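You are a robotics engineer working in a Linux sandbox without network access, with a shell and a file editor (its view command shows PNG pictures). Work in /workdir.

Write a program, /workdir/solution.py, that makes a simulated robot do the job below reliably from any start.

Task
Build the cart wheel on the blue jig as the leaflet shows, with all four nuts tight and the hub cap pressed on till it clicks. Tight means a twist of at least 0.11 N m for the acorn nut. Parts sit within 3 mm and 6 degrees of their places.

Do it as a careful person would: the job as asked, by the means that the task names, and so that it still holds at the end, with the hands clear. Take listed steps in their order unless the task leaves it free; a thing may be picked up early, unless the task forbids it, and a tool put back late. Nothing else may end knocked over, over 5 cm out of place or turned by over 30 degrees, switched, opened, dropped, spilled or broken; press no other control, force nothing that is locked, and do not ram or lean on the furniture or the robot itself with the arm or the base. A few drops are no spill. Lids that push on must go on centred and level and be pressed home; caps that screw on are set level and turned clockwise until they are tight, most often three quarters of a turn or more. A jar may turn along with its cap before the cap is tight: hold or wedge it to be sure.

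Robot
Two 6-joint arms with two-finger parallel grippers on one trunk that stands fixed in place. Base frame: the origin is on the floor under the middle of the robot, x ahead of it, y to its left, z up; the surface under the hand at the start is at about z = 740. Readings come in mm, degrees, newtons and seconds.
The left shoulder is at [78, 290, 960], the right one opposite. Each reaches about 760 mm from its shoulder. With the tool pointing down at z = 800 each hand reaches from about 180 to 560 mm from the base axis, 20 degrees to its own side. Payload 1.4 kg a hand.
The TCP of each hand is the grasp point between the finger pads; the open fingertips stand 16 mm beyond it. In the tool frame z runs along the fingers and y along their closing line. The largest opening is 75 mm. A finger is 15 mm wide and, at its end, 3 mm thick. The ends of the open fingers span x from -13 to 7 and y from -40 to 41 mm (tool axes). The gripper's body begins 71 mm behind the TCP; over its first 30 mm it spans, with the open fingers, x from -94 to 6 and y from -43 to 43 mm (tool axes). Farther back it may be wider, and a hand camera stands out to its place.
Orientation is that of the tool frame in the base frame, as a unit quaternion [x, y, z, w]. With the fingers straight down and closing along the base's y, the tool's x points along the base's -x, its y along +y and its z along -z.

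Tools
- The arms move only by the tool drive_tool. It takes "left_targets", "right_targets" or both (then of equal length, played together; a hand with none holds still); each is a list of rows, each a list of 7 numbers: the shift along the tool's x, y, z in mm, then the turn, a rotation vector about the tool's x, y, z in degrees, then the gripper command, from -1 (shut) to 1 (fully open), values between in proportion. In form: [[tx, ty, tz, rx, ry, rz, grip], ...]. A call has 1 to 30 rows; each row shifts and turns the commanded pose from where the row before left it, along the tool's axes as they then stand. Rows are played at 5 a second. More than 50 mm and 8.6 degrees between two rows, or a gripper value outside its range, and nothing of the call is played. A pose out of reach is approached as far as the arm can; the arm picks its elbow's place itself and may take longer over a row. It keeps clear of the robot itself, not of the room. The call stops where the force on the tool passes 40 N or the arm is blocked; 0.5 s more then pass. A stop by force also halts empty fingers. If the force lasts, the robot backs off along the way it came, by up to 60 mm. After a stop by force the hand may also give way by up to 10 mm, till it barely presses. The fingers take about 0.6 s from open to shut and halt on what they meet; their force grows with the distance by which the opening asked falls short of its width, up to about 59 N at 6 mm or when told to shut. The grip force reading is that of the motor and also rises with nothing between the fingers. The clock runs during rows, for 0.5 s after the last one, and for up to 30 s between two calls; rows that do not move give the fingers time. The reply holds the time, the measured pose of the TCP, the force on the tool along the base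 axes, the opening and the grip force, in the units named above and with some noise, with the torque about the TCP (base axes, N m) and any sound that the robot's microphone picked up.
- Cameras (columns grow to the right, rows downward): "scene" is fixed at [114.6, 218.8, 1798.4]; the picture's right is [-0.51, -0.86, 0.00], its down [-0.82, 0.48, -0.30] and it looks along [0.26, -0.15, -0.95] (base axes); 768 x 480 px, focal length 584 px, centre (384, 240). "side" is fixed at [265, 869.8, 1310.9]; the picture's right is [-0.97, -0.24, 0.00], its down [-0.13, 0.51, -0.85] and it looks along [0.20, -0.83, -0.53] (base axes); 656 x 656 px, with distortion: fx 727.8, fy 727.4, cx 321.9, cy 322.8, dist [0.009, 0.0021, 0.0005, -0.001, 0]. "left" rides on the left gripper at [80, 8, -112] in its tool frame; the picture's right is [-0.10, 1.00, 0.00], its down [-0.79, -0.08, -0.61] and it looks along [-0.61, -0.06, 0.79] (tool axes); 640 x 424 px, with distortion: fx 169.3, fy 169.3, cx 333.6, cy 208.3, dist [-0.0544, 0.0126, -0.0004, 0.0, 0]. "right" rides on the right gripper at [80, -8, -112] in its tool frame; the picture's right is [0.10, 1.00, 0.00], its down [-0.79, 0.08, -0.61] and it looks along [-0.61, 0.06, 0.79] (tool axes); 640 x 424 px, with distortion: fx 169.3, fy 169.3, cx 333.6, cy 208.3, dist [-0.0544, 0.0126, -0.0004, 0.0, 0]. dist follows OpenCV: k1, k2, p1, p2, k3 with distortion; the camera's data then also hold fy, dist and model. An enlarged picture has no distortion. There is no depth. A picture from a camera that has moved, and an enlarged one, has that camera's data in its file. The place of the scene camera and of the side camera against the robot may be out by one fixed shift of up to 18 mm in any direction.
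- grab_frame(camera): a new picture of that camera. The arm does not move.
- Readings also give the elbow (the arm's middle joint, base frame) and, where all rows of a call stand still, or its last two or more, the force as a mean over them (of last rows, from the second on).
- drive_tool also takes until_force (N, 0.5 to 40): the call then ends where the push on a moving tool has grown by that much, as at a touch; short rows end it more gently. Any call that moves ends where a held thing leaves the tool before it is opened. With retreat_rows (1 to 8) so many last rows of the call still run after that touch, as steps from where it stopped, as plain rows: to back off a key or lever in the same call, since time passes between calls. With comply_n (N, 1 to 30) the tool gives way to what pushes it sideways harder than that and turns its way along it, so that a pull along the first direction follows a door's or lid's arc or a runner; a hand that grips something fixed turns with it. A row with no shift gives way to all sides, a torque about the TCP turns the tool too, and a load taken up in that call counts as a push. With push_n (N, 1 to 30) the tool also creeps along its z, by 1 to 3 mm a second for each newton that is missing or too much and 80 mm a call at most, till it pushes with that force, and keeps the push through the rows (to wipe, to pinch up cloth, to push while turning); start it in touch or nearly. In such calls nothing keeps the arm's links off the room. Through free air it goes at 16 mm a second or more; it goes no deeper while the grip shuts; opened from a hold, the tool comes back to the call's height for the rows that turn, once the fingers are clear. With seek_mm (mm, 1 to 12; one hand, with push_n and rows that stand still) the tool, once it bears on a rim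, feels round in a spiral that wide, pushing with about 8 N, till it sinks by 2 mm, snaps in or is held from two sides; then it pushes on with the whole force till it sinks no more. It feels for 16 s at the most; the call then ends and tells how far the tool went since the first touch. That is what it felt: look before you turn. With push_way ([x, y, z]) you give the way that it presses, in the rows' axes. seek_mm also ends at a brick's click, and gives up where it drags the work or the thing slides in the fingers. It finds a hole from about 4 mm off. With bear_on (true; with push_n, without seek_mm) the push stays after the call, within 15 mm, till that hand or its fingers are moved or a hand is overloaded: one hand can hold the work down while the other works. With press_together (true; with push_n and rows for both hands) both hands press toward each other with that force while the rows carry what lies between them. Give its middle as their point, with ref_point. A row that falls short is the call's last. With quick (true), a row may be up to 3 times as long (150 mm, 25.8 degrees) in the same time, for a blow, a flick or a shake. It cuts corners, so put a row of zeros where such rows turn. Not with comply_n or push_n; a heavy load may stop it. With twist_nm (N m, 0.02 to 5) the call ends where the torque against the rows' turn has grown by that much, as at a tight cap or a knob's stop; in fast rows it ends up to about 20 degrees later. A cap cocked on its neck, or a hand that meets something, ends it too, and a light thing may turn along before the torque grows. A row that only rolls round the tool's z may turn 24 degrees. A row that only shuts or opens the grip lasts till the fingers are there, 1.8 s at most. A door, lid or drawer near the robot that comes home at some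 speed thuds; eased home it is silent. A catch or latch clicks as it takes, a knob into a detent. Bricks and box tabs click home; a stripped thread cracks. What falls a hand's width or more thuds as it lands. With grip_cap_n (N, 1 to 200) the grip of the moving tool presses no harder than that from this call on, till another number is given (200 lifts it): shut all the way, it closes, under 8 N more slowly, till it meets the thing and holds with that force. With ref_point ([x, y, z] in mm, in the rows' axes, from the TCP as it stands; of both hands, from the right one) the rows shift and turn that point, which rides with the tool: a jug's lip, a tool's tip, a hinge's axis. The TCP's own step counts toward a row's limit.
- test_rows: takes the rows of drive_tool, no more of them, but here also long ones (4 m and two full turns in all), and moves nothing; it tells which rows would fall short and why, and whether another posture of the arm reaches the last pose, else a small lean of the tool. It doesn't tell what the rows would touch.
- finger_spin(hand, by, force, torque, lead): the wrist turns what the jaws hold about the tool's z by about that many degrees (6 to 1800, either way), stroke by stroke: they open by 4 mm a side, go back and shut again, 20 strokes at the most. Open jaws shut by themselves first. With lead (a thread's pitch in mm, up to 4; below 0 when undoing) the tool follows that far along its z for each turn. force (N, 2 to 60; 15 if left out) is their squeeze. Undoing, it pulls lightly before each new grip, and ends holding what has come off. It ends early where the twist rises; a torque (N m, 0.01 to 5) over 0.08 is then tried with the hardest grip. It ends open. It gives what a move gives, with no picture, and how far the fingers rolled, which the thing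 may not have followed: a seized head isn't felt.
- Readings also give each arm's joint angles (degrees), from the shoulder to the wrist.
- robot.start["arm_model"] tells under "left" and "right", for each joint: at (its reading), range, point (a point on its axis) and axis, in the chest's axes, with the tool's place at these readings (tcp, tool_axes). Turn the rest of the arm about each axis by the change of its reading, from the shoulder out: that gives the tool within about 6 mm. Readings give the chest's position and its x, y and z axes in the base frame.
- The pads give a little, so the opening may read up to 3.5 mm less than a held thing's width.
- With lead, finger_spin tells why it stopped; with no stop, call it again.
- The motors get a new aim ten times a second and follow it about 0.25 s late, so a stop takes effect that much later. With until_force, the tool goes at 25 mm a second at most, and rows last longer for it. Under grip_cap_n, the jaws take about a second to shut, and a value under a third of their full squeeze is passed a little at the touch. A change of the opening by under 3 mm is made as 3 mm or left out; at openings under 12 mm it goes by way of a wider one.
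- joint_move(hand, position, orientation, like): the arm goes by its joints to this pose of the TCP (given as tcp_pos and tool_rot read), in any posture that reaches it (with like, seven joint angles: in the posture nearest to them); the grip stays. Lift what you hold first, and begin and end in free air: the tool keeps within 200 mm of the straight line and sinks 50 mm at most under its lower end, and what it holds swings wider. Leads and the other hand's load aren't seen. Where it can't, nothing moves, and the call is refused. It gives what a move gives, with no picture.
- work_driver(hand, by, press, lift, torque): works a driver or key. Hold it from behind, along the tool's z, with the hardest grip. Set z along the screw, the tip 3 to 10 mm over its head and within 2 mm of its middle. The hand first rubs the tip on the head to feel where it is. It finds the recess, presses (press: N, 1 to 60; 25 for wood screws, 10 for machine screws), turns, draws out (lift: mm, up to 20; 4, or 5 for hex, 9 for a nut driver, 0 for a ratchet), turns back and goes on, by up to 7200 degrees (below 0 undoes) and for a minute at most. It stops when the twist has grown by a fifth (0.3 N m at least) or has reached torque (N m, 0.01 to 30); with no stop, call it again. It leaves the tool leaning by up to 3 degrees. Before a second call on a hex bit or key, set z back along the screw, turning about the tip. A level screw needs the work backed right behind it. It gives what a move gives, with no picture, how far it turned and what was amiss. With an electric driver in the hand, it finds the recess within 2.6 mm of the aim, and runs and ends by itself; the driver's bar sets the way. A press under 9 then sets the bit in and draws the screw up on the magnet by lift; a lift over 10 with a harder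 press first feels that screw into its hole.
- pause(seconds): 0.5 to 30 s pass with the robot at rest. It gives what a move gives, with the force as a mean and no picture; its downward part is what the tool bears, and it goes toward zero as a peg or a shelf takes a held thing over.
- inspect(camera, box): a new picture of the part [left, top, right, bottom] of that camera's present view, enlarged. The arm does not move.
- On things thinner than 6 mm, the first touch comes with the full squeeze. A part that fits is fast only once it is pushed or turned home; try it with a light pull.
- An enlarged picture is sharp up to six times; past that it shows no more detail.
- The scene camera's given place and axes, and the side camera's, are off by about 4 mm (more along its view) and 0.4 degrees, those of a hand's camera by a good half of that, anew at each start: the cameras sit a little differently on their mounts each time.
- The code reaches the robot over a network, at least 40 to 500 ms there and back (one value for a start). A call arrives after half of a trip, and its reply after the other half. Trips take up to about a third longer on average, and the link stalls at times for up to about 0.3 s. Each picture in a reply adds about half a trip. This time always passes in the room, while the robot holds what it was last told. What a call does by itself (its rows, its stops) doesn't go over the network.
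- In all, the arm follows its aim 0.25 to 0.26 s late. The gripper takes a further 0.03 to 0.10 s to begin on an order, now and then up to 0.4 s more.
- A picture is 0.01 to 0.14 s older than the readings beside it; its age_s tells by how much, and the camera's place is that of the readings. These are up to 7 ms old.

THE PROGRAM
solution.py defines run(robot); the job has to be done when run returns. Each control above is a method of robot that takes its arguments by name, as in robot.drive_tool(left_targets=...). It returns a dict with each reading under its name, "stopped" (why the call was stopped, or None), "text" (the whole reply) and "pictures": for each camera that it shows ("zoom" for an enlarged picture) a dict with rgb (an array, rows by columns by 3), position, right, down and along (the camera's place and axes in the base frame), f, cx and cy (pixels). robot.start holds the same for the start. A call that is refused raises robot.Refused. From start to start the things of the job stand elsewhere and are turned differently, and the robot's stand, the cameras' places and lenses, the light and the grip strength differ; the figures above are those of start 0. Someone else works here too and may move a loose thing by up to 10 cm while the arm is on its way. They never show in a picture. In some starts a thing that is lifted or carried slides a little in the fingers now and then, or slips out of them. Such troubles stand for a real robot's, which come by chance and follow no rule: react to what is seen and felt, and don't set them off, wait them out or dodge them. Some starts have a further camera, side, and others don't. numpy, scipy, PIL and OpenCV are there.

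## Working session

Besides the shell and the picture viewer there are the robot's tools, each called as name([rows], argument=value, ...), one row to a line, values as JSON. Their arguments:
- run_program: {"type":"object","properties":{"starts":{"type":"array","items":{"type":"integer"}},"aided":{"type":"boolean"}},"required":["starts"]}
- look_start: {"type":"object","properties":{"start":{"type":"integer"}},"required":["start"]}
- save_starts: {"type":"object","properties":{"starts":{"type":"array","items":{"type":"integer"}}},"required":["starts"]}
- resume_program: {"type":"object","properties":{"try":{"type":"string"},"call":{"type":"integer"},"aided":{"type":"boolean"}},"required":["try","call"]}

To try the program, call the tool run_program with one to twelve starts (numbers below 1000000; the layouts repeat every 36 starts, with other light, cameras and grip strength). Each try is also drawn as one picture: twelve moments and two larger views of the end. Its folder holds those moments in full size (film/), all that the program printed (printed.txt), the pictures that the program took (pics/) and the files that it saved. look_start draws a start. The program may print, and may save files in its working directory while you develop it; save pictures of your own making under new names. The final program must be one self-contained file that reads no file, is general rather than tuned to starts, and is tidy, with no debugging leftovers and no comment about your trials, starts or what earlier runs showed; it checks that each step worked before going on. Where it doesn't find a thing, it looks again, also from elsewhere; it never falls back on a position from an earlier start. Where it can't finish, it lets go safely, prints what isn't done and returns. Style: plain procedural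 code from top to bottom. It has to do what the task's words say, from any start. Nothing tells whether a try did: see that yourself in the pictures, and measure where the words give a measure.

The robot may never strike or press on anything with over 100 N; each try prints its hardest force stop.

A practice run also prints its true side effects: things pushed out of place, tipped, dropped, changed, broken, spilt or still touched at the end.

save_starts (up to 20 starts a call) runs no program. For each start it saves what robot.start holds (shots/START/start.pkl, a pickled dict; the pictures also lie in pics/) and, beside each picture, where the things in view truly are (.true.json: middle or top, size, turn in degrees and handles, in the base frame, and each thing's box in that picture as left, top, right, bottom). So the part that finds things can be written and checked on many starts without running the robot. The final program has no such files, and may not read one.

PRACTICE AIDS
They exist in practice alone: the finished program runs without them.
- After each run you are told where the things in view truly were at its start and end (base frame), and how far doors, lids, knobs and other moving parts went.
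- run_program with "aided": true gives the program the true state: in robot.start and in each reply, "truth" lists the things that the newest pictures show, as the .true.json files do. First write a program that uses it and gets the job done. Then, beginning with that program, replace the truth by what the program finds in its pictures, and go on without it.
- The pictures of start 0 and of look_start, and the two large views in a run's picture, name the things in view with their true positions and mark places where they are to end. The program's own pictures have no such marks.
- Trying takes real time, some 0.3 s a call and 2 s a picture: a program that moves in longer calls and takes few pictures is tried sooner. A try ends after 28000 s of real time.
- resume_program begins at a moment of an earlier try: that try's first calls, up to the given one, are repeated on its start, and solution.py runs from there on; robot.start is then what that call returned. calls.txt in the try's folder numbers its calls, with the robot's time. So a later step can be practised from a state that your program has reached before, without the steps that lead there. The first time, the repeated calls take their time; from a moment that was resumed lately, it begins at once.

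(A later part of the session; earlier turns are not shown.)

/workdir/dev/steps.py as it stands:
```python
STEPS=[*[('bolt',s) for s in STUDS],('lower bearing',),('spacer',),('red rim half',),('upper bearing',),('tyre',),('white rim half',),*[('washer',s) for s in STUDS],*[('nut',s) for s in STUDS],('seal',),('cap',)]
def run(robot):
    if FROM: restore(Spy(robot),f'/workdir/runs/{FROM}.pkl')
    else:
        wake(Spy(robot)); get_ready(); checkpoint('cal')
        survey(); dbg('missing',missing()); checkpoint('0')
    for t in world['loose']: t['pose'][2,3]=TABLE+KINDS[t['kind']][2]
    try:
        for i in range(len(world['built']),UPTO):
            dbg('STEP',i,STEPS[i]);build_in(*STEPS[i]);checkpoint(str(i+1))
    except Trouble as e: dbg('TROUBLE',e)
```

View /workdir/v/a.png

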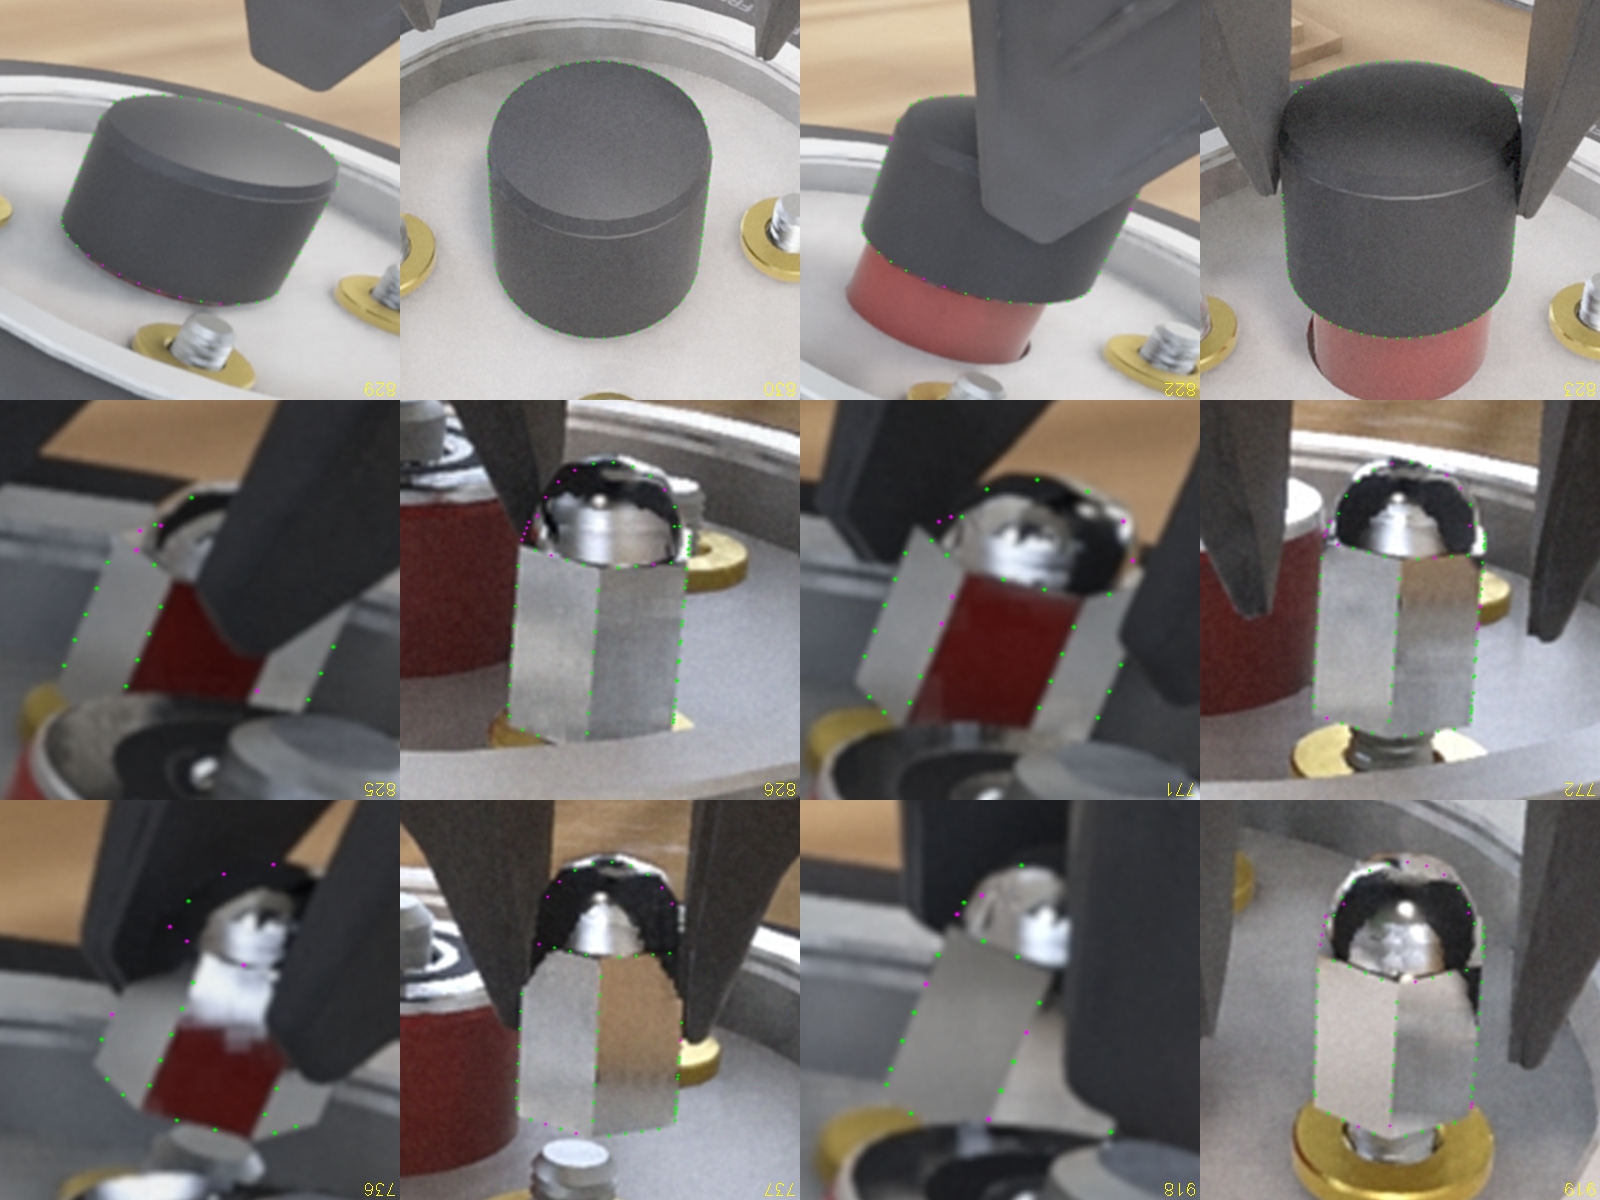

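```bash
cd /workdir && wc -l src/*.py dev/steps.py && cat build.sh st lg && cat src/p1_geom.py src/p2_arm.py
```

```text
   43 src/dbg.py
   92 src/p1_geom.py
  270 src/p2_arm.py
  257 src/p3_vision.py
  145 src/p4_shapes.py
  169 src/p5_setup.py
  160 src/p6_survey.py
  220 src/p7_pick.py
  353 src/p8_place.py
   11 dev/steps.py
 1720 total
#!/bin/bash
# build.sh [experiment.py]
cd /workdir; cat src/p[0-9]*.py src/dbg.py "$@" > solution.py; python -m py_compile solution.py
#!/bin/bash
# st UPTO [run/state] : builds the stepwise program; prints the call to resume from
cd /workdir; (echo "UPTO=$1; FROM='$2'"; cat dev/steps.py) > /tmp/e.py; ./build.sh /tmp/e.py
[ -n "$2" ] && python -c "import pickle;print('call',pickle.load(open('runs/$2.pkl','rb'))[2])"; true
#!/bin/bash
# lg [run] : log of the newest (or given) run, squeezed
r=${1:-$(ls -t /workdir/runs | head -1)}; cat /workdir/runs/$r/log.txt | sed 's/  */ /g; s/\[ /[/g; s/ \]/]/g; s/np.float64//g; s/np.int64//g' | cut -c1-${W:-260}; tail -n 6 /workdir/runs/$r/printed.txt
"""Builds the cart wheel on the blue jig. Lengths are in mm, angles in degrees, forces in N."""
import itertools

import cv2
import numpy as np
from numpy.linalg import inv, norm
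from scipy.linalg import block_diag
from scipy.spatial import ConvexHull
from scipy.spatial.transform import Rotation

cv2.setNumThreads(1)

TABLE = 740.0
SIDE = {'left': 1, 'right': -1}
OTHER = {'left': 'right', 'right': 'left'}
RAD = np.pi / 180

world = {}      # the robot, the jig, the loose parts and the parts that are built in
arms = {}       # what is known of each arm


class Trouble(Exception):
    """A step that cannot be finished."""


# ---------------------------------------------------------------- geometry

def rx(a):
    c, s = np.cos(a * RAD), np.sin(a * RAD)
    return np.array([[1, 0, 0], [0, c, -s], [0, s, c]])


def ry(a):
    c, s = np.cos(a * RAD), np.sin(a * RAD)
    return np.array([[c, 0, s], [0, 1, 0], [-s, 0, c]])


def rz(a):
    c, s = np.cos(a * RAD), np.sin(a * RAD)
    return np.array([[c, -s, 0], [s, c, 0], [0, 0, 1]])


def pose(rot=None, at=(0, 0, 0)):
    out = np.eye(4)
    out[:3, 3] = at
    if rot is not None:
        out[:3, :3] = rot
    return out


def shift(x=0.0, y=0.0, z=0.0):
    return pose(at=(x, y, z))


def apply(frame, points):
    return np.asarray(points, float) @ frame[:3, :3].T + frame[:3, 3]


def twist(six):
    return pose(Rotation.from_rotvec(six[3:], degrees=True).as_matrix(), six[:3])


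def untwist(frame):
    return np.r_[frame[:3, 3], Rotation.from_matrix(frame[:3, :3]).as_rotvec(degrees=True)]


def unit(v):
    return v / (norm(v, axis=-1, keepdims=True) + 1e-12)


def wrap(angle, period=360.0):
    return (angle + period / 2) % period - period / 2


def yaw_of(frame):
    """Turn about the vertical, for upright parts and for hands whose closing line is level."""
    return np.arctan2(-frame[0, 1], frame[1, 1]) / RAD


def lean_of(frame):
    return np.arccos(np.clip(frame[2, 2], -1, 1)) / RAD


def pointing(yaw, tilt):
    """Fingers down, their tips leaning by tilt towards the heading yaw."""
    return rz(yaw) @ ry(180 - tilt)


def blend(a, b, share):
    step = untwist(inv(a) @ b)
    return a @ twist(step * share)


# ---------------------------------------------------------------- the arms

LOWEST = np.array([-140, -80, 26, -83, 8, -110.0])
HIGHEST = np.array([165, 112, 168, 83, 172, 110.0])
FRICTION = np.array([0.5, 1.7, 0.9, 0.9, 0.7, 0.75])        # how far each joint trails its aim
SCATTER = np.array([0.1, 0.22, 0.3, 0.2, 0.16, 0.2])        # how well each joint makes a small step
STIFFNESS = np.array([80, 80, 80, 10, 10, 10.0]) * RAD      # N m for each degree
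ERROR_SIZES = np.r_[30, 30, 6, 0.02, 0.02, 4, [3] * 6, [3] * 6, [0.2] * 6, [1.0] * 6]
MIDDLE = np.array([30, 45, 70, 40, 90, 0.0])


def links(hand, q):
    """The frames of the six joints and of the tool, as the motors read them."""
    s = SIDE[hand]
    steps = [pose(rz(-s * q[0]), (60, 300 * s, 960)), pose(ry(q[1]), (20, 0, 0)), pose(ry(q[2]), (0, 0, 264)),
             pose(ry(q[3]), (-60, 0, 245)), pose(rx(-s * (q[4] - 90)), (0, 0, 74)), pose(rz(-s * q[5])),
             shift(44, 0, 166.3)]
    return list(itertools.accumulate(steps, np.matmul))


def jacobian(hand, q, point):
    """Shift of the point and turn of the tool for one degree of each joint."""
    f, s = links(hand, q), SIDE[hand]
    axes = np.array([-s * f[0][:3, 2], f[1][:3, 1], f[2][:3, 1], f[3][:3, 1], -s * f[4][:3, 0], -s * f[5][:3, 2]])
    levers = point - np.array([frame[:3, 3] for frame in f[:6]])
    return np.vstack([np.cross(axes, levers).T * RAD, axes.T])


def solve_joints(hand, tool):
    s, rot = SIDE[hand], tool[:3, :3]
    wrist = tool[:3, 3] - rot @ [44, 0, 166.3] - [60, 300 * s, 960]
    swing = np.arctan2(wrist[1], wrist[0]) / RAD
    rot = rz(-swing) @ rot
    pitch, side = np.arctan2(rot[0, 2], rot[2, 2]) / RAD % 360, -np.arcsin(rot[1, 2]) / RAD
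    rot = rx(-side) @ ry(-pitch) @ rot
    out, up = norm(wrist[:2]) - 20 - 74 * np.sin(pitch * RAD), wrist[2] - 74 * np.cos(pitch * RAD)
    upper, fore = 264, np.hypot(60, 245)
    bend = np.arccos(np.clip((out ** 2 + up ** 2 - upper ** 2 - fore ** 2) / (2 * upper * fore), -1, 1))
    shoulder = (np.arctan2(out, up) - np.arctan2(fore * np.sin(bend), upper + fore * np.cos(bend))) / RAD
    elbow = (bend + np.arctan2(60, 245)) / RAD
    roll = np.arctan2(rot[1, 0], rot[0, 0]) / RAD
    return np.array([-s * swing, shoulder, elbow, pitch - shoulder - elbow, 90 - s * side, -s * roll])


def error_terms(hand, q, play):
    """The arm's errors: of its foot, of its joints (zero, play, scale) and of its hand."""
    e = arms[hand]['errors']
    return twist(e[:6]), e[6:12] - e[18:24] * play + e[24:] * (q - MIDDLE) / 100, twist(e[12:18])


def model_pose(hand, q, play):
    foot, joints, palm = error_terms(hand, q, play)
    return foot @ links(hand, q + joints)[-1] @ palm


def hand_pose(hand):
    """Where the fingers truly are, as far as known."""
    arm = arms[hand]
    return arm['patch'] @ model_pose(hand, arm['q'], arm['play'])


def joints_for(hand, target):
    arm = arms[hand]
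    foot, _, palm = error_terms(hand, MIDDLE, 0)
    q = solve_joints(hand, inv(arm['patch'] @ foot) @ target @ inv(palm))
    return q - error_terms(hand, q, arm['play'])[1]


def joint_room(hand, target):
    q = joints_for(hand, target)
    return min((q - LOWEST).min(), (HIGHEST - q).min())


def fit_errors(hand):
    """Fits the arm's errors to all poses that its camera has measured against the jig."""
    arm = arms[hand]
    spread = np.array([0.4, 0.4, 0.4, 0.12, 0.12, 0.12])
    for _ in range(4):
        normal, right = np.diag(ERROR_SIZES ** -2.0), -arm['errors'] / ERROR_SIZES ** 2
        for q, play, seen in arm['sightings']:
            foot, joints, _ = error_terms(hand, q, play)
            here = model_pose(hand, q, play)
            miss = untwist(inv(here) @ world['jig']['pose'] @ seen) / spread
            local = np.kron(np.eye(2), here[:3, :3].T)
            by_foot = np.eye(6)
            by_foot[:3, 3:] = np.cross(np.eye(3), here[:3, 3] - foot[:3, 3]).T * RAD
            by_joint = (local @ np.kron(np.eye(2), foot[:3, :3])
                        @ jacobian(hand, q + joints, apply(inv(foot), here[:3, 3])))
            rows = np.hstack([local @ by_foot, by_joint, np.eye(6), -by_joint * play, by_joint * (q - MIDDLE) / 100])
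            rows /= spread[:, None]
            weight = 1 / (1 + miss @ miss / 30)
            normal += weight * rows.T @ rows
            right += weight * rows.T @ miss
        arm['errors'] = arm['errors'] + np.linalg.solve(normal, right)


def read_tool(reply, hand):
    return pose(Rotation.from_quat(reply[hand + '_tool_rot']).as_matrix(), reply[hand + '_tcp_pos'])


def read_joints(reply, hand):
    """The joint readings, with their rounding made good from the tool's pose."""
    q, tool = np.array(reply[hand + '_joint angles'])[[0, 1, 3, 4, 5, 6]], read_tool(reply, hand)
    here = links(hand, q)[-1]
    rows = jacobian(hand, q, here[:3, 3])
    miss = np.r_[tool[:3, 3] - here[:3, 3], untwist(tool @ inv(here))[3:]]
    return q + np.linalg.solve(rows.T @ rows + np.eye(6), rows.T @ miss)


def take_readings(reply):
    for hand, arm in arms.items():
        q = read_joints(reply, hand)
        arm['play'], arm['q'] = np.clip(arm['play'] + (q - arm['q']) / 0.17, -1, 1), q
        arm['width'] = reply[hand + '_grip_width']
        arm['force'] = np.array(reply[hand + '_wrist_force'])
        arm['moment'] = np.array(reply[hand + '_moment'])


def rows_between(a, b, opening):
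    step = untwist(inv(a) @ b)
    n = int(max(norm(step[:3]) / 48, norm(step[3:]) / 8.3)) + 1
    stops = [blend(a, b, i / n) for i in range(n + 1)]
    return [[*map(float, untwist(inv(p) @ r)), float(opening / 37.5 - 1)] for p, r in zip(stops, stops[1:])]


def send(hand, aims, opening=None, **options):
    """Plays joint aims, one a row. The opening is one value or one for each aim."""
    arm = arms[hand]
    openings = np.broadcast_to(arm['opening'] if opening is None else opening, len(aims))
    tools = [links(hand, q)[-1] for q in [arm['aim'], *aims]]
    rows = [row for a, b, o in zip(tools, tools[1:], openings) for row in rows_between(a, b, o)]
    arm['aim'], arm['opening'] = aims[-1], openings[-1]
    for first in range(0, len(rows), 30):
        reply = world['robot'].drive_tool(**{hand + '_targets': rows[first:first + 30]}, **options)
        take_readings(reply)
        if reply['stopped']:
            arm['aim'], arm['side'] = arm['q'], np.zeros(6)
            if arm['held'] and 'left the tool' in reply['stopped']:
                raise Trouble('slipped')
            break
    return reply


def bend(hand, point, force, q=None):
    """How far the aims must lie beyond the joints for a point of the hand to press with that force."""
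    return jacobian(hand, arms[hand]['q'] if q is None else q, point)[:3].T @ force / RAD / 1000 / STIFFNESS


def burden(hand):
    """How far the aims must lead to carry what the hand holds."""
    held = arms[hand]['held']
    return bend(hand, place_of(held)[:3, 3], [0, 0, WEIGHTS.get(held['kind'], 0)]) if held else np.zeros(6)


def trail(hand, side):
    """How far the aims must lead for the joints to move to these sides."""
    back, forth = arms[hand]['lead']
    return (forth + back) / 2 + side * (forth - back) / 2 + burden(hand)


def learn_trail(hand, slid, rate):
    """Joints that have just slid to rest show how far they trail."""
    arm = arms[hand]
    behind = arm['aim'] - arm['q'] - burden(hand)
    for j in np.flatnonzero(slid):
        way, side = int(arm['side'][j] > 0), arm['side'][j]
        found = np.clip(behind[j], side * FRICTION[j] - 2.5, side * FRICTION[j] + 2.5)
        arm['lead'][[way, 1 - way], j] += rate * (found - arm['lead'][way, j]) * np.array([1, 0.4])


def follow(hand, path, opening=None, extra=0.0, free=True, **options):
    """Takes the joints along a path, their aims leading by what friction takes, plus extra."""
    arm = arms[hand]
    aims, turned_at, run = [], arm['q'].copy(), np.zeros(6)
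    for q, more in zip(path, np.broadcast_to(extra, (len(path), 6))):
        going = abs(q - turned_at) > 0.12
        side = np.where(going, np.sign(q - turned_at), arm['side'])
        run = run * (side == arm['side']) + going * abs(q - turned_at)
        arm['side'], turned_at = side, np.where(going, q, turned_at)
        aims.append(q + trail(hand, arm['side']) + more)
    reply = send(hand, aims, opening, **options)
    if free:
        learn_trail(hand, run > 0.7, 0.4)
    return reply


def eased(n):
    return (1 - np.cos(np.arange(1, n + 1) * np.pi / n)) / 2


def line_to(hand, start, end, pace):
    """Joint path of a straight, eased move; pace is the mean step of a row."""
    step = untwist(inv(start) @ end)
    n = int(max(norm(step[:3]) / pace, norm(step[3:]) / min(5, pace / 3))) + 2
    path = [joints_for(hand, blend(start, end, share)) for share in eased(n)]
    return [np.clip(q, LOWEST - [0, 0, 8, 3, 3, 4], HIGHEST + 3) for q in path]


def move(hand, *targets, pace=25, opening=None, free=True):
    stops = [hand_pose(hand), *targets]
    path = [q for a, b in zip(stops, stops[1:]) for q in line_to(hand, a, b, pace)]
    return follow(hand, path + path[-1:], opening, free=free)


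def miss_of(hand, target, point):
    """Shift of a point of the hand, and turn, that would bring the hand to the target."""
    here = hand_pose(hand)
    return np.r_[apply(target, point) - apply(here, point), untwist(target @ inv(here))[3:]]


def nudge(hand, miss, point, allowed):
    """One small correction, by those joints that promise to leave the least of the miss."""
    arm = arms[hand]
    rows = jacobian(hand, arm['q'], apply(hand_pose(hand), point)) / allowed[:, None]
    miss = miss / allowed
    best = (np.inf,)
    for chosen in itertools.product((False, True), repeat=6):
        chosen = np.array(chosen)
        if chosen.any():
            part = rows[:, chosen]
            step = np.linalg.solve(part.T @ part + 0.01 * np.eye(chosen.sum()), part.T @ miss)
            cost = norm(miss - part @ step) ** 2 + 0.5 * norm(part * SCATTER[chosen]) ** 2
            if cost < best[0]:
                best = (cost, chosen, step)
    _, chosen, step = best
    before, goal = arm['q'], arm['q'].copy()
    goal[chosen] += step
    arm['side'][chosen] = np.sign(step)
    aim = goal + trail(hand, arm['side'] * chosen)
    send(hand, [aim, aim])
    arm['asked'] = goal - before  #D
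    learn_trail(hand, chosen & ((abs(arm['q'] - before) > 0.22) | (abs(goal - before) > 0.45)), 0.4)


def settle(hand, target, point=(0, 0, 0), allowed=(1, 1, 1, 1.5, 1.5, 1.5), tries=6):
    """Corrects the hand's pose until each part of its miss is about within what is allowed."""
    allowed = np.array(allowed, float)
    for _ in range(tries):
        miss = miss_of(hand, target, point)
        if norm(miss / allowed) < 1.3:
            return True
        nudge(hand, miss, point, allowed)
    return norm(miss_of(hand, target, point) / allowed) < 1.3


def set_fingers(hand, opening, rows=3, **options):
    return send(hand, [arms[hand]['aim']] * rows, opening, **options)


def relax(hand, opening=None):
    """Takes the strain out of the joints, and then sets the fingers."""
    arm = arms[hand]
    arm['side'] = np.zeros(6)
    rest = arm['q'] + trail(hand, arm['side'])
    send(hand, [rest] * 5, [arm['opening']] * 2 + [arm['opening'] if opening is None else opening] * 3)


def shoulder_way(hand, point):
    """The point's shift for each mm that the shoulder alone lowers it, and the joints' turn for that."""
    column = jacobian(hand, arms[hand]['q'], point)[:3, 1]
    return column / -column[2], np.eye(6)[1] / -column[2]


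def sink(hand, point, depth):
    """Lowers the point by the shoulder alone, the other joints resting."""
    arm = arms[hand]
    arm['side'] = np.eye(6)[1]
    first, step = arm['q'] + trail(hand, arm['side']), shoulder_way(hand, point)[1] * depth
    send(hand, [first + step * share for share in (0, 0.25, 0.5, 0.75, 1, 1)])
```

```bash
cd /workdir && cat src/p3_vision.py src/p4_shapes.py
```

```text
# ---------------------------------------------------------------- seeing

def camera_frame(picture):
    u, _, v = np.linalg.svd(np.array([picture['right'], picture['down'], picture['along']]).T)
    return pose(u @ v, picture['position'])


def pixels(view, points):
    """Array positions of points given in the camera's frame."""
    return points[..., :2] / np.maximum(points[..., 2:], 1.0) * view['f'] + view['centre']


def look(hand, point, span):
    """An enlarged picture, about span wide at the point; None if the point is out of sight."""
    arm = arms[hand]
    lens = arm['lens']
    seen = apply(inv(hand_pose(hand) @ arm['mount']), point)
    ray = seen[:2] / max(seen[2], 1.0)
    r2 = min(ray @ ray, 4.0)
    middle = ray * (1 + lens['k'][0] * r2 + lens['k'][1] * r2 ** 2) * lens['f'] + lens['centre']
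    if not ((middle > 0) & (middle < lens['size'])).all():
        return None
    half = lens['size'] / 2 * np.clip(span * lens['f'] * norm(seen) / seen[2] ** 2 / lens['size'][0], 1 / 6, 0.99)
    middle = np.clip(middle, half, lens['size'] - half)
    return picture_of(hand, [int(v) for v in (*(middle - half), *(middle + half))])


def picture_of(hand, box):
    arm = arms[hand]
    picture = world['robot'].inspect(camera=hand, box=box)['pictures']['zoom']
    return {'hand': hand, 'pose': hand_pose(hand), 'mount': arm['mount'], 'width': arm['width'], 'slopes': {},
            'rgb': picture['rgb'], 'f': picture['f'], 'centre': np.array([picture['cx'], picture['cy']]) - 0.5}


def eye_of(view):
    return view['pose'] @ view['mount']


def in_picture(view, spots, border=3):
    return ((spots > border) & (spots < np.array(view['rgb'].shape[1::-1]) - 1 - border)).all(-1)


def sample(image, spots):
    spots = spots.astype('f4')
    return cv2.remap(image, spots[..., 0], spots[..., 1], cv2.INTER_LINEAR)


def slopes(view, blur):
    if blur not in view['slopes']:
        image = cv2.GaussianBlur(np.sqrt(view['rgb'].astype('f4') + 8) * 16, (0, 0), blur)
        view['slopes'][blur] = (cv2.Sobel(image, -1, 1, 0, scale=blur / 8), cv2.Sobel(image, -1, 0, 1, scale=blur / 8))
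    return view['slopes'][blur]


def contrast(view, blur, spots, normals):
    """Strength of the picture's edges at the spots, as far as they run square to the normals."""
    gx, gy = (sample(image, spots) for image in slopes(view, blur))
    nx, ny = normals[..., :1].astype('f4'), normals[..., 1:].astype('f4')
    return np.maximum(norm(gx * nx + gy * ny, axis=-1) - 0.7 * norm(gy * nx - gx * ny, axis=-1), 0)


def outline(shape, eye, spacing):
    """Points and tangents along a shape's edges, seen from the eye (all in the shape's frame)."""
    points, tangents = [], []
    for x, y, r, z in shape['rings']:
        n = int(np.clip(2 * np.pi * r / spacing, 10, 120))
        a = (np.arange(n) + 0.5) * 2 * np.pi / n
        points.append(np.c_[x + r * np.cos(a), y + r * np.sin(a), np.full(n, z)])
        tangents.append(np.c_[-np.sin(a), np.cos(a), np.zeros(n)])
    for x, y, *profile in shape['profiles']:
        (r, z), (dr, dz) = np.transpose(profile[:-1]), np.diff(profile, axis=0).T
        n = int(np.clip(2 * np.pi * r.mean() / spacing, 10, 120))
        a = (np.arange(n)[:, None] + 0.5) * 2 * np.pi / n
        facing = ((eye[0] - x) * np.cos(a) + (eye[1] - y) * np.sin(a) - r) * dz - (eye[2] - z) * dr > 0
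        turn, corner = np.nonzero(facing[:, 1:] != facing[:, :-1])
        a, r, z = a[turn, 0], r[corner + 1], z[corner + 1]
        points.append(np.c_[x + r * np.cos(a), y + r * np.sin(a), z])
        tangents.append(np.c_[-np.sin(a), np.cos(a), np.zeros(len(a))])
    lines = list(shape['lines'])
    for x, y, r, low, high in shape['sides']:
        towards = np.arctan2(eye[1] - y, eye[0] - x)
        aside = np.arccos(min(1, r / np.hypot(eye[0] - x, eye[1] - y)))
        for a in (towards - aside, towards + aside):
            lines.append([np.array([x + r * np.cos(a), y + r * np.sin(a), z]) for z in (low, high)])
    for x, y, z, r in shape['balls']:
        away = np.array([x, y, z]) - eye
        right = unit(np.cross(away, [0, 0, 1]))
        up = unit(np.cross(right, away))
        a = np.linspace(0.2, np.pi - 0.2, int(np.clip(np.pi * r / spacing, 5, 30)))[:, None]
        points.append([x, y, z] + r * (np.cos(a) * right + np.sin(a) * up))
        tangents.append(np.cos(a) * up - np.sin(a) * right)
    for a, b in lines:
        n = int(np.clip(norm(b - a) / spacing, 2, 24))
        points.append(a + (np.arange(n)[:, None] + 1) / (n + 1) * (b - a))
        tangents.append(np.tile(unit(b - a), (n, 1)))
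    return np.vstack(points), np.vstack(tangents)


def hidden(points, eye, shape, margin):
    """Which points the shape, grown by the margin, hides from the eye (all in the shape's frame)."""
    way = eye - points + 1e-7
    out = np.zeros(len(points), bool)
    if shape['tubes']:
        x, y, inner, outer, low, high = np.array(shape['tubes'], float).T
        ox, oy, dx, dy, dz = points[:, :1] - x, points[:, 1:2] - y, way[:, :1], way[:, 1:2], way[:, 2:]
        flat = dx ** 2 + dy ** 2
        middle = -(ox * dx + oy * dy) / flat
        nearest = ox ** 2 + oy ** 2 - middle ** 2 * flat
        half = np.sqrt(np.maximum((outer + margin) ** 2 - nearest, 0) / flat)
        a, b = (low - margin - points[:, 2:]) / dz, (high + margin - points[:, 2:]) / dz
        enter = np.maximum(np.maximum(np.minimum(a, b), middle - half), 0)
        leave = np.minimum(np.minimum(np.maximum(a, b), middle + half), 1)
        farthest = nearest + flat * np.maximum((enter - middle) ** 2, (leave - middle) ** 2)
        out |= ((leave > enter) & ((inner == 0) | (farthest > (inner - margin) ** 2))).any(1)
    for planes in shape['hulls']:
        rate = way @ planes[:, :3].T
        cross = (margin - planes[:, 3] - points @ planes[:, :3].T) / rate
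        out |= np.where(rate > 0, cross, 1).min(1) > np.where(rate < 0, cross, 0).max(1)
    return out


def place_of(thing, views=()):
    """A thing's pose. That of a held thing is kept against its hand."""
    if not thing['holder']:
        return thing['pose']
    own = [view['pose'] for view in views if view['hand'] == thing['holder']]
    return (own[0] if own else hand_pose(thing['holder'])) @ thing['pose']


def visible_edges(view, thing, views, screens, spacing=7):
    """World points, pixel places and pixel normals of the edges of a thing that the view shows."""
    eye, place = eye_of(view), place_of(thing, views)
    local_eye = apply(inv(place), eye[:3, 3])
    points, tangents = outline(thing['shape'], local_eye, spacing * norm(local_eye) / view['f'])
    shown = ~hidden(points, local_eye, thing['shape'], -0.2)
    points, tangents = apply(place, points[shown]), tangents[shown] @ place[:3, :3].T
    seen = apply(inv(eye), points)
    spots = pixels(view, seen)
    shown = in_picture(view, spots) & (seen[:, 2] > 20)
    for other in screens:
        if other is not thing and shown.any():
            back = inv(place_of(other, views))
            shown[shown] = ~hidden(apply(back, points[shown]), apply(back, eye[:3, 3]), other['shape'],
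                                   other['shape']['margin'])
    along = unit(pixels(view, seen + 0.05 * tangents @ eye[:3, :3]) - spots)[shown]
    return points[shown], spots[shown], np.c_[-along[:, 1], along[:, 0]]


def nearest_edges(view, spots, normals, reach):
    """Distance along each normal to the likeliest edge, and how sure that edge is."""
    steps = np.arange(-2 * reach - 2, 2 * reach + 3) / 2
    blur = 1.0 if reach < 5 else 1.5 if reach < 10 else 2.5
    g = contrast(view, blur, spots[:, None] + steps[:, None] * normals[:, None], normals[:, None])
    peak = (g[:, 1:-1] >= g[:, 2:]) & (g[:, 1:-1] > g[:, :-2])
    score = peak * np.minimum(g[:, 1:-1], 10) * np.exp(-0.85 * (steps[1:-1] / reach) ** 2)
    rows, best = np.arange(len(g)), score.argmax(1) + 1
    before, top, after = g[rows, best - 1], g[rows, best], g[rows, best + 1]
    distance = steps[best] + 0.25 * np.clip((before - after) / (before - 2 * top + after - 1e-9), -1, 1)
    return distance, np.clip(top / 2.2 - 0.6, 0, 1) * peak.any(1)


def pose_rows(frame, points, pull):
    """Change of the pixel distances for a small twist of the frame that carries the points."""
    pull = pull @ frame[:3, :3]
    return np.hstack([pull, np.cross(apply(inv(frame), points), pull) * RAD])


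def fit(views, things, free, screens=(), reaches=(10, 6, 3, 2, 2)):
    """Lays the things' edges on those of the views.

    free lists (view or thing, six spreads): these poses are corrected in place. Each thing is told as 'match'
    which share of its edges was found, and as 'count' how many were in sight.
    """
    before = [item['pose'].copy() for item, _ in free]
    spreads = block_diag(*(np.diag(spread) if np.ndim(spread) == 1 else spread for _, spread in free))
    firm = inv(spreads @ spreads.T + 1e-6 * np.eye(len(spreads)))
    screens = [*things, *screens, *(fingers_of(view) for view in views)]
    for reach in reaches:
        found = []
        for view, (index, thing) in itertools.product(views, enumerate(things)):
            others = [s for s in screens if not (s['kind'] == thing['kind'] == 'fingers')]
            points, spots, normals = visible_edges(view, thing, views, others)
            if not len(points):
                continue
            eye = eye_of(view)
            seen = apply(inv(eye), points)
            pull = np.c_[normals, -(normals * seen[:, :2]).sum(1) / seen[:, 2]] * view['f'] / seen[:, 2:]
            pull = pull @ eye[:3, :3].T
            rows = np.zeros((len(points), len(firm)))
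            for k, (item, _) in enumerate(free):
                if item is thing:
                    rows[:, 6 * k:6 * k + 6] = pose_rows(place_of(thing, views), points, pull)
                elif 'hand' in item:
                    sign = int(item['hand'] == thing['holder']) - int(item is view)
                    rows[:, 6 * k:6 * k + 6] = sign * pose_rows(item['pose'], points, pull)
            found.append((rows, *nearest_edges(view, spots, normals, reach), np.full(len(points), index)))
        if not found:
            break
        rows, distance, sure, owner = (np.concatenate(column) for column in zip(*found))
        back = -np.concatenate([untwist(inv(start) @ item['pose']) for start, (item, _) in zip(before, free)])
        step, scale = np.zeros(len(firm)), max(reach / 3, 0.8)
        for _ in range(6):
            weight = 0.3 * sure / (1 + ((distance - rows @ step) / scale) ** 2) ** 2 / scale ** 2
            step = np.linalg.solve(rows.T @ (rows * weight[:, None]) + firm, rows.T @ (weight * distance) + firm @ back)
        for k, (item, _) in enumerate(free):
            item['pose'] = item['pose'] @ twist(step[6 * k:6 * k + 6])
    for index, thing in enumerate(things):
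        good = (sure * (abs(distance - rows @ step) < 1.3))[owner == index] if found else []
        thing['count'], thing['match'] = len(good), float(np.sum(good) / max(len(good), 8))


def sweep(views, things, shifts, screens=(), blur=2.0):
    """How well the things' edges show in the views for each of the shifts (world axes)."""
    total, count = np.zeros(len(shifts)), 0
    screens = [*things, *screens, *(fingers_of(view) for view in views if things[0]['kind'] != 'fingers')]
    for view in views:
        edges = [visible_edges(view, thing, views, screens) for thing in things]
        points, _, normals = (np.vstack(column) for column in zip(*edges))
        keep = np.linspace(0, len(points) - 1, min(len(points), 90)).astype(int)
        count += len(keep)
        back = inv(eye_of(view))
        for first in range(0, len(shifts) if len(keep) else 0, 2000):
            spots = pixels(view, apply(back, points[keep]) + shifts[first:first + 2000, None] @ back[:3, :3].T)
            total[first:first + 2000] += np.minimum(contrast(view, blur, spots, normals[keep]) / 6, 1).sum(1)
    return total / max(count, 12)


def grid(*axes):
    """Shifts on a grid; each axis is (direction, reach, step)."""
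    ranges = [np.arange(-int(reach / step), int(reach / step) + 1) * step for _, reach, step in axes]
    return np.stack(np.meshgrid(*ranges), -1).reshape(-1, len(axes)) @ np.array([way for way, _, _ in axes], float)


def level_grid(reach, step):
    return grid(((1, 0, 0), reach, step), ((0, 1, 0), reach, step))


def across_grid(view, point, reach, step):
    """Shifts square to the ray from the view's eye to the point."""
    ray = unit(point - eye_of(view)[:3, 3])
    right = unit(np.cross(ray, eye_of(view)[:3, 1]))
    return grid((right, reach, step), (np.cross(ray, right), reach, step))


def best_shift(views, things, shifts, screens=(), blur=2.0):
    scores = sweep(views, things, shifts, screens, blur) - 0.04 * norm(shifts, axis=1) / norm(shifts, axis=1).max()
    return shift(*shifts[scores.argmax()]), scores.max()


def on_plane(view, spots, height):
    """Where the rays through the spots meet the level plane at that height."""
    eye = eye_of(view)
    spots = np.atleast_2d(spots)
    rays = np.c_[(spots - view['centre']) / view['f'], np.ones(len(spots))] @ eye[:3, :3].T
    return eye[:3, 3] + rays * (height - eye[2, 3]) / np.minimum(rays[:, 2:], -0.05)


# ---------------------------------------------------------------- the shapes

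def shape(rings=(), sides=(), tubes=(), balls=(), lines=(), hulls=(), profiles=(), margin=0.5):
    """Edges and bodies. Rings are (r, z), sides (r, low, high), tubes (inner, outer, low, high), balls (z, r);
    a profile is a chain of (r, z) along a turned surface, of which only the outline shows."""
    def centred(items):
        return [(0, 0, *item) for item in items]
    return {'rings': centred(rings), 'sides': centred(sides), 'tubes': centred(tubes), 'balls': centred(balls),
            'lines': list(lines), 'hulls': [ConvexHull(corners).equations for corners in hulls],
            'profiles': centred(profiles), 'margin': margin}


def merged(*shapes):
    out = {key: [item for one in shapes for item in one[key]] for key in shapes[0] if key != 'margin'}
    return {**out, 'margin': shapes[0]['margin']}


def moved(one, x, y):
    out = {key: [(item[0] + x, item[1] + y, *item[2:]) for item in one[key]]
           for key in ('rings', 'sides', 'tubes', 'balls', 'profiles')}
    out['lines'] = [(a + [x, y, 0], b + [x, y, 0]) for a, b in one['lines']]
    out['hulls'] = [np.c_[p[:, :3], p[:, 3] - p[:, :2] @ [x, y]] for p in one['hulls']]
    return {**out, 'margin': one['margin']}


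def corners(count, across, z, turn=0.0):
    a = (turn + (np.arange(count) + 0.5) * 360 / count) * RAD
    r = across / 2 / np.cos(np.pi / count)
    return np.c_[r * np.cos(a), r * np.sin(a), np.full(count, z)]


def loop(points):
    return [(points[i - 1], points[i]) for i in range(len(points))]


def hexagon(across, low, high):
    """A six-sided prism with its flats towards x."""
    foot, top = corners(6, across, low), corners(6, across, high)
    return shape(lines=loop(foot) + loop(top) + list(zip(foot, top)), hulls=[np.vstack([foot, top])])


def bore(r, low, high):
    return [(r + 1, high), (r, high), (r, low), (r + 1, low)]


def at_studs(one):
    return merged(*(moved(one, x, y) for x, y in STUDS))


STUDS = [(x, y) for x in (28.28, -28.28) for y in (-28.28, 28.28)]
POST_TOP, PIN_TOP = 40.5, 72.3
PLATE = corners(4, 170, 10.0)
DISH = [(55, 0.4), (61.7, 0.4), (62.65, 1.4), (62.65, 13.25), (69.7, 13.25), (69.9, 14.6), (69.3, 15.4), (60.8, 15.4),
        (59.3, 12.8), (59.3, 3)]
WASHER = [(4.8, 3), (4.4, 2.6), (4.4, 0.4), (4.8, 0), (9.07, 0), (9.47, 0.4), (9.47, 2.6), (9.07, 3)]
SHOULDER = [(101.3, 32.2), (98.9, 34.9), (92, 39.9), (65.1, 41.5), (62.9, 39.2)]

SHAPES = {
    'jig': merged(
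        shape(rings=[(4.1, PIN_TOP), (10, 12.8)], sides=[(5.9, 13, 70)], tubes=[(0, 5.9, 0, 71)],
              lines=loop(PLATE) + loop(corners(4, 170, 1.0)), hulls=[np.vstack([PLATE, corners(4, 170, 0.0)])]),
        at_studs(shape(rings=[(12.03, POST_TOP)], sides=[(12.03, 10, POST_TOP)], tubes=[(7.3, 12.03, 0, POST_TOP)],
                       lines=loop(corners(6, 13.55, POST_TOP, 30)))),
        *(moved(shape(lines=loop(corners(6, 10, 13.8))), x, y) for x in (72, -72) for y in (72, -72))),
    'bolt': merged(hexagon(13.05, 0.75, 5.3), shape(rings=[(2.95, 22.2)], sides=[(3.95, 6, 20)], tubes=[(0, 3.85, 0, 20.5)])),
    'lower bearing': shape(rings=[(16.5, 2), (12.6, 12), (7.8, 12)], sides=[(14, 4, 11)],
                           tubes=[(6.2, 14, 0, 11.2), (6.2, 16.5, 0, 2)]),
    'upper bearing': shape(rings=[(14, 0.7), (16.55, 11.5), (11.8, 12), (8.55, 12), (6.7, 12)], sides=[(14, 1, 9)],
                           tubes=[(6.2, 14, 0.7, 11.2), (6.2, 16.5, 10.3, 11.5)]),
    'spacer': shape(rings=[(9.3, 1.2), (9.3, 28), (6.15, 28.1)], sides=[(9.3, 2, 27)], tubes=[(6.15, 9.3, 1.2, 28)]),
    'red rim half': merged(
        shape(rings=[(70, 1.9), (62.4, 32.5), (14.05, 52.7)], sides=[(16.5, 36, 51)],
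              tubes=[(60, 69.5, 0, 1.9), (14.05, 62.4, 0, 32.5), (14.05, 16.5, 0, 52)]),
        at_studs(shape(rings=[(4.75, 33.5)]))),
    'tyre': shape(profiles=[SHOULDER + [(r, 42 - z) for r, z in SHOULDER[::-1]] + SHOULDER[:2]],
                  tubes=[(63, 101, 10, 32), (63, 91, 2.8, 39.2), (65.3, 72, 1, 41)]),
    'white rim half': merged(
        shape(rings=[(17.5, 3)], profiles=[DISH, bore(17.5, 0, 3)],
              tubes=[(17.7, 62, -0.6, -0.4), (59.6, 62.4, 1.2, 13), (60.4, 62.4, 12, 14.5), (60.9, 69.6, 13.4, 15.2)]),
        at_studs(shape(rings=[(4.75, 3)], profiles=[bore(4.75, 0, 3)]))),
    'washer': shape(profiles=[WASHER + WASHER[:2]], sides=[(9.47, 0, 3)], tubes=[(4.6, 9.3, 0.3, 2.7)]),
    'nut': merged(hexagon(13.9, 0, 15.8), shape(balls=[(16.3, 6.3)], tubes=[(0, 5.5, 0, 20)])),
    'seal': shape(rings=[(16, 1), (16, 7), (6.3, 7)], sides=[(16, 1, 7)], tubes=[(6.3, 16, 1, 7)]),
    'cap': shape(rings=[(19.7, 0.6), (18.7, 30.2)], sides=[(19.7, 2, 24)], tubes=[(0, 19.7, 0.6, 27), (0, 18.7, 1, 30.2)]),
}
BUILT_SHAPES = {
    'white rim half': merged(shape(rings=[(17.5, 3)], profiles=[DISH],
                                   tubes=[(17.7, 62, 0, 2.8), *(tube[2:] for tube in SHAPES['white rim half']['tubes'][1:])]),
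                             at_studs(shape(rings=[(4.75, 3)]))),
}

# One finger in the hand's frame, y counted from its pad: the tip, the part behind it, and its edges in the picture.
CORNER = np.array([4.0, 0, 16.8])
KNUCKLE = [[4.4, 0, -10.2], [4.4, 7.6, -10.2], [-30.5, 0, -10.2], [-29, 7.6, -10.2]]
FINGER = [np.array([[4, 0, 16.9], [4.6, 2.5, 16.9], [-7.6, 0, 16.4], [-7.6, 2.5, 16.4], *KNUCKLE]),
          np.array([*KNUCKLE, [5, 0, -58], [5, 27, -52], [-70, 0, -58], [-66, 27, -52]])]
FINGER_EDGE = np.array([[4.67, 12.16, -22], [4.34, 7.56, -10.24], [4.6, 2.45, 16.93], [3.44, 0, 16.93],
                        [-7.57, -0.04, 16.44], [-28.56, 0.35, -8]])
PALM = np.array(list(itertools.product((-94, 8), (-50, 50), (-71, -190))), float)


def thing_of(kind, place, holder=None):
    return {'kind': kind, 'shape': SHAPES[kind], 'pose': place, 'holder': holder}


def both_fingers(points, width):
    return [(points + [0, width / 2, 0]) * [1, s, 1] for s in (1, -1)]


def finger_shape(width):
    return shape(lines=[edge for points in both_fingers(FINGER_EDGE, width) for edge in loop(points)[1:]])


def fingers_of(view):
    if 'fingers' not in view:
        hulls = [points for part in FINGER for points in both_fingers(part, view['width'])]
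        view['fingers'] = {'kind': 'fingers', 'holder': view['hand'], 'pose': np.eye(4),
                           'shape': shape(hulls=[*hulls, PALM], margin=0.7)}
    return view['fingers']


def hand_points(hand, width):
    """Points all over the fingers, the palm and the camera."""
    camera = arms[hand]['mount']
    bodies = [*(points for part in FINGER for points in both_fingers(part, width)), PALM,
              apply(camera, list(itertools.product((-16, 16), (-16, 16), (-26, 6))))]
    return np.vstack([(body[:, None] + body)[np.triu_indices(8)] / 2 for body in bodies])


def clearance(points, things):
    """The least distance of the points from the things and the table."""
    least = points[:, 2].min() - TABLE
    for thing in things:
        if norm(points - thing['pose'][:3, 3], axis=1).min() > 150:
            continue
        local = apply(inv(thing['pose']), points)
        for x, y, inner, outer, low, high in thing['shape']['tubes']:
            r = np.hypot(local[:, 0] - x, local[:, 1] - y)
            gaps = [r - outer, (inner or -99) - r, low - local[:, 2], local[:, 2] - high]
            least = min(least, np.max(gaps, axis=0).min())
        for planes in thing['shape']['hulls']:
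            least = min(least, (local @ planes[:, :3].T + planes[:, 3]).max(1).min())
    return least
```

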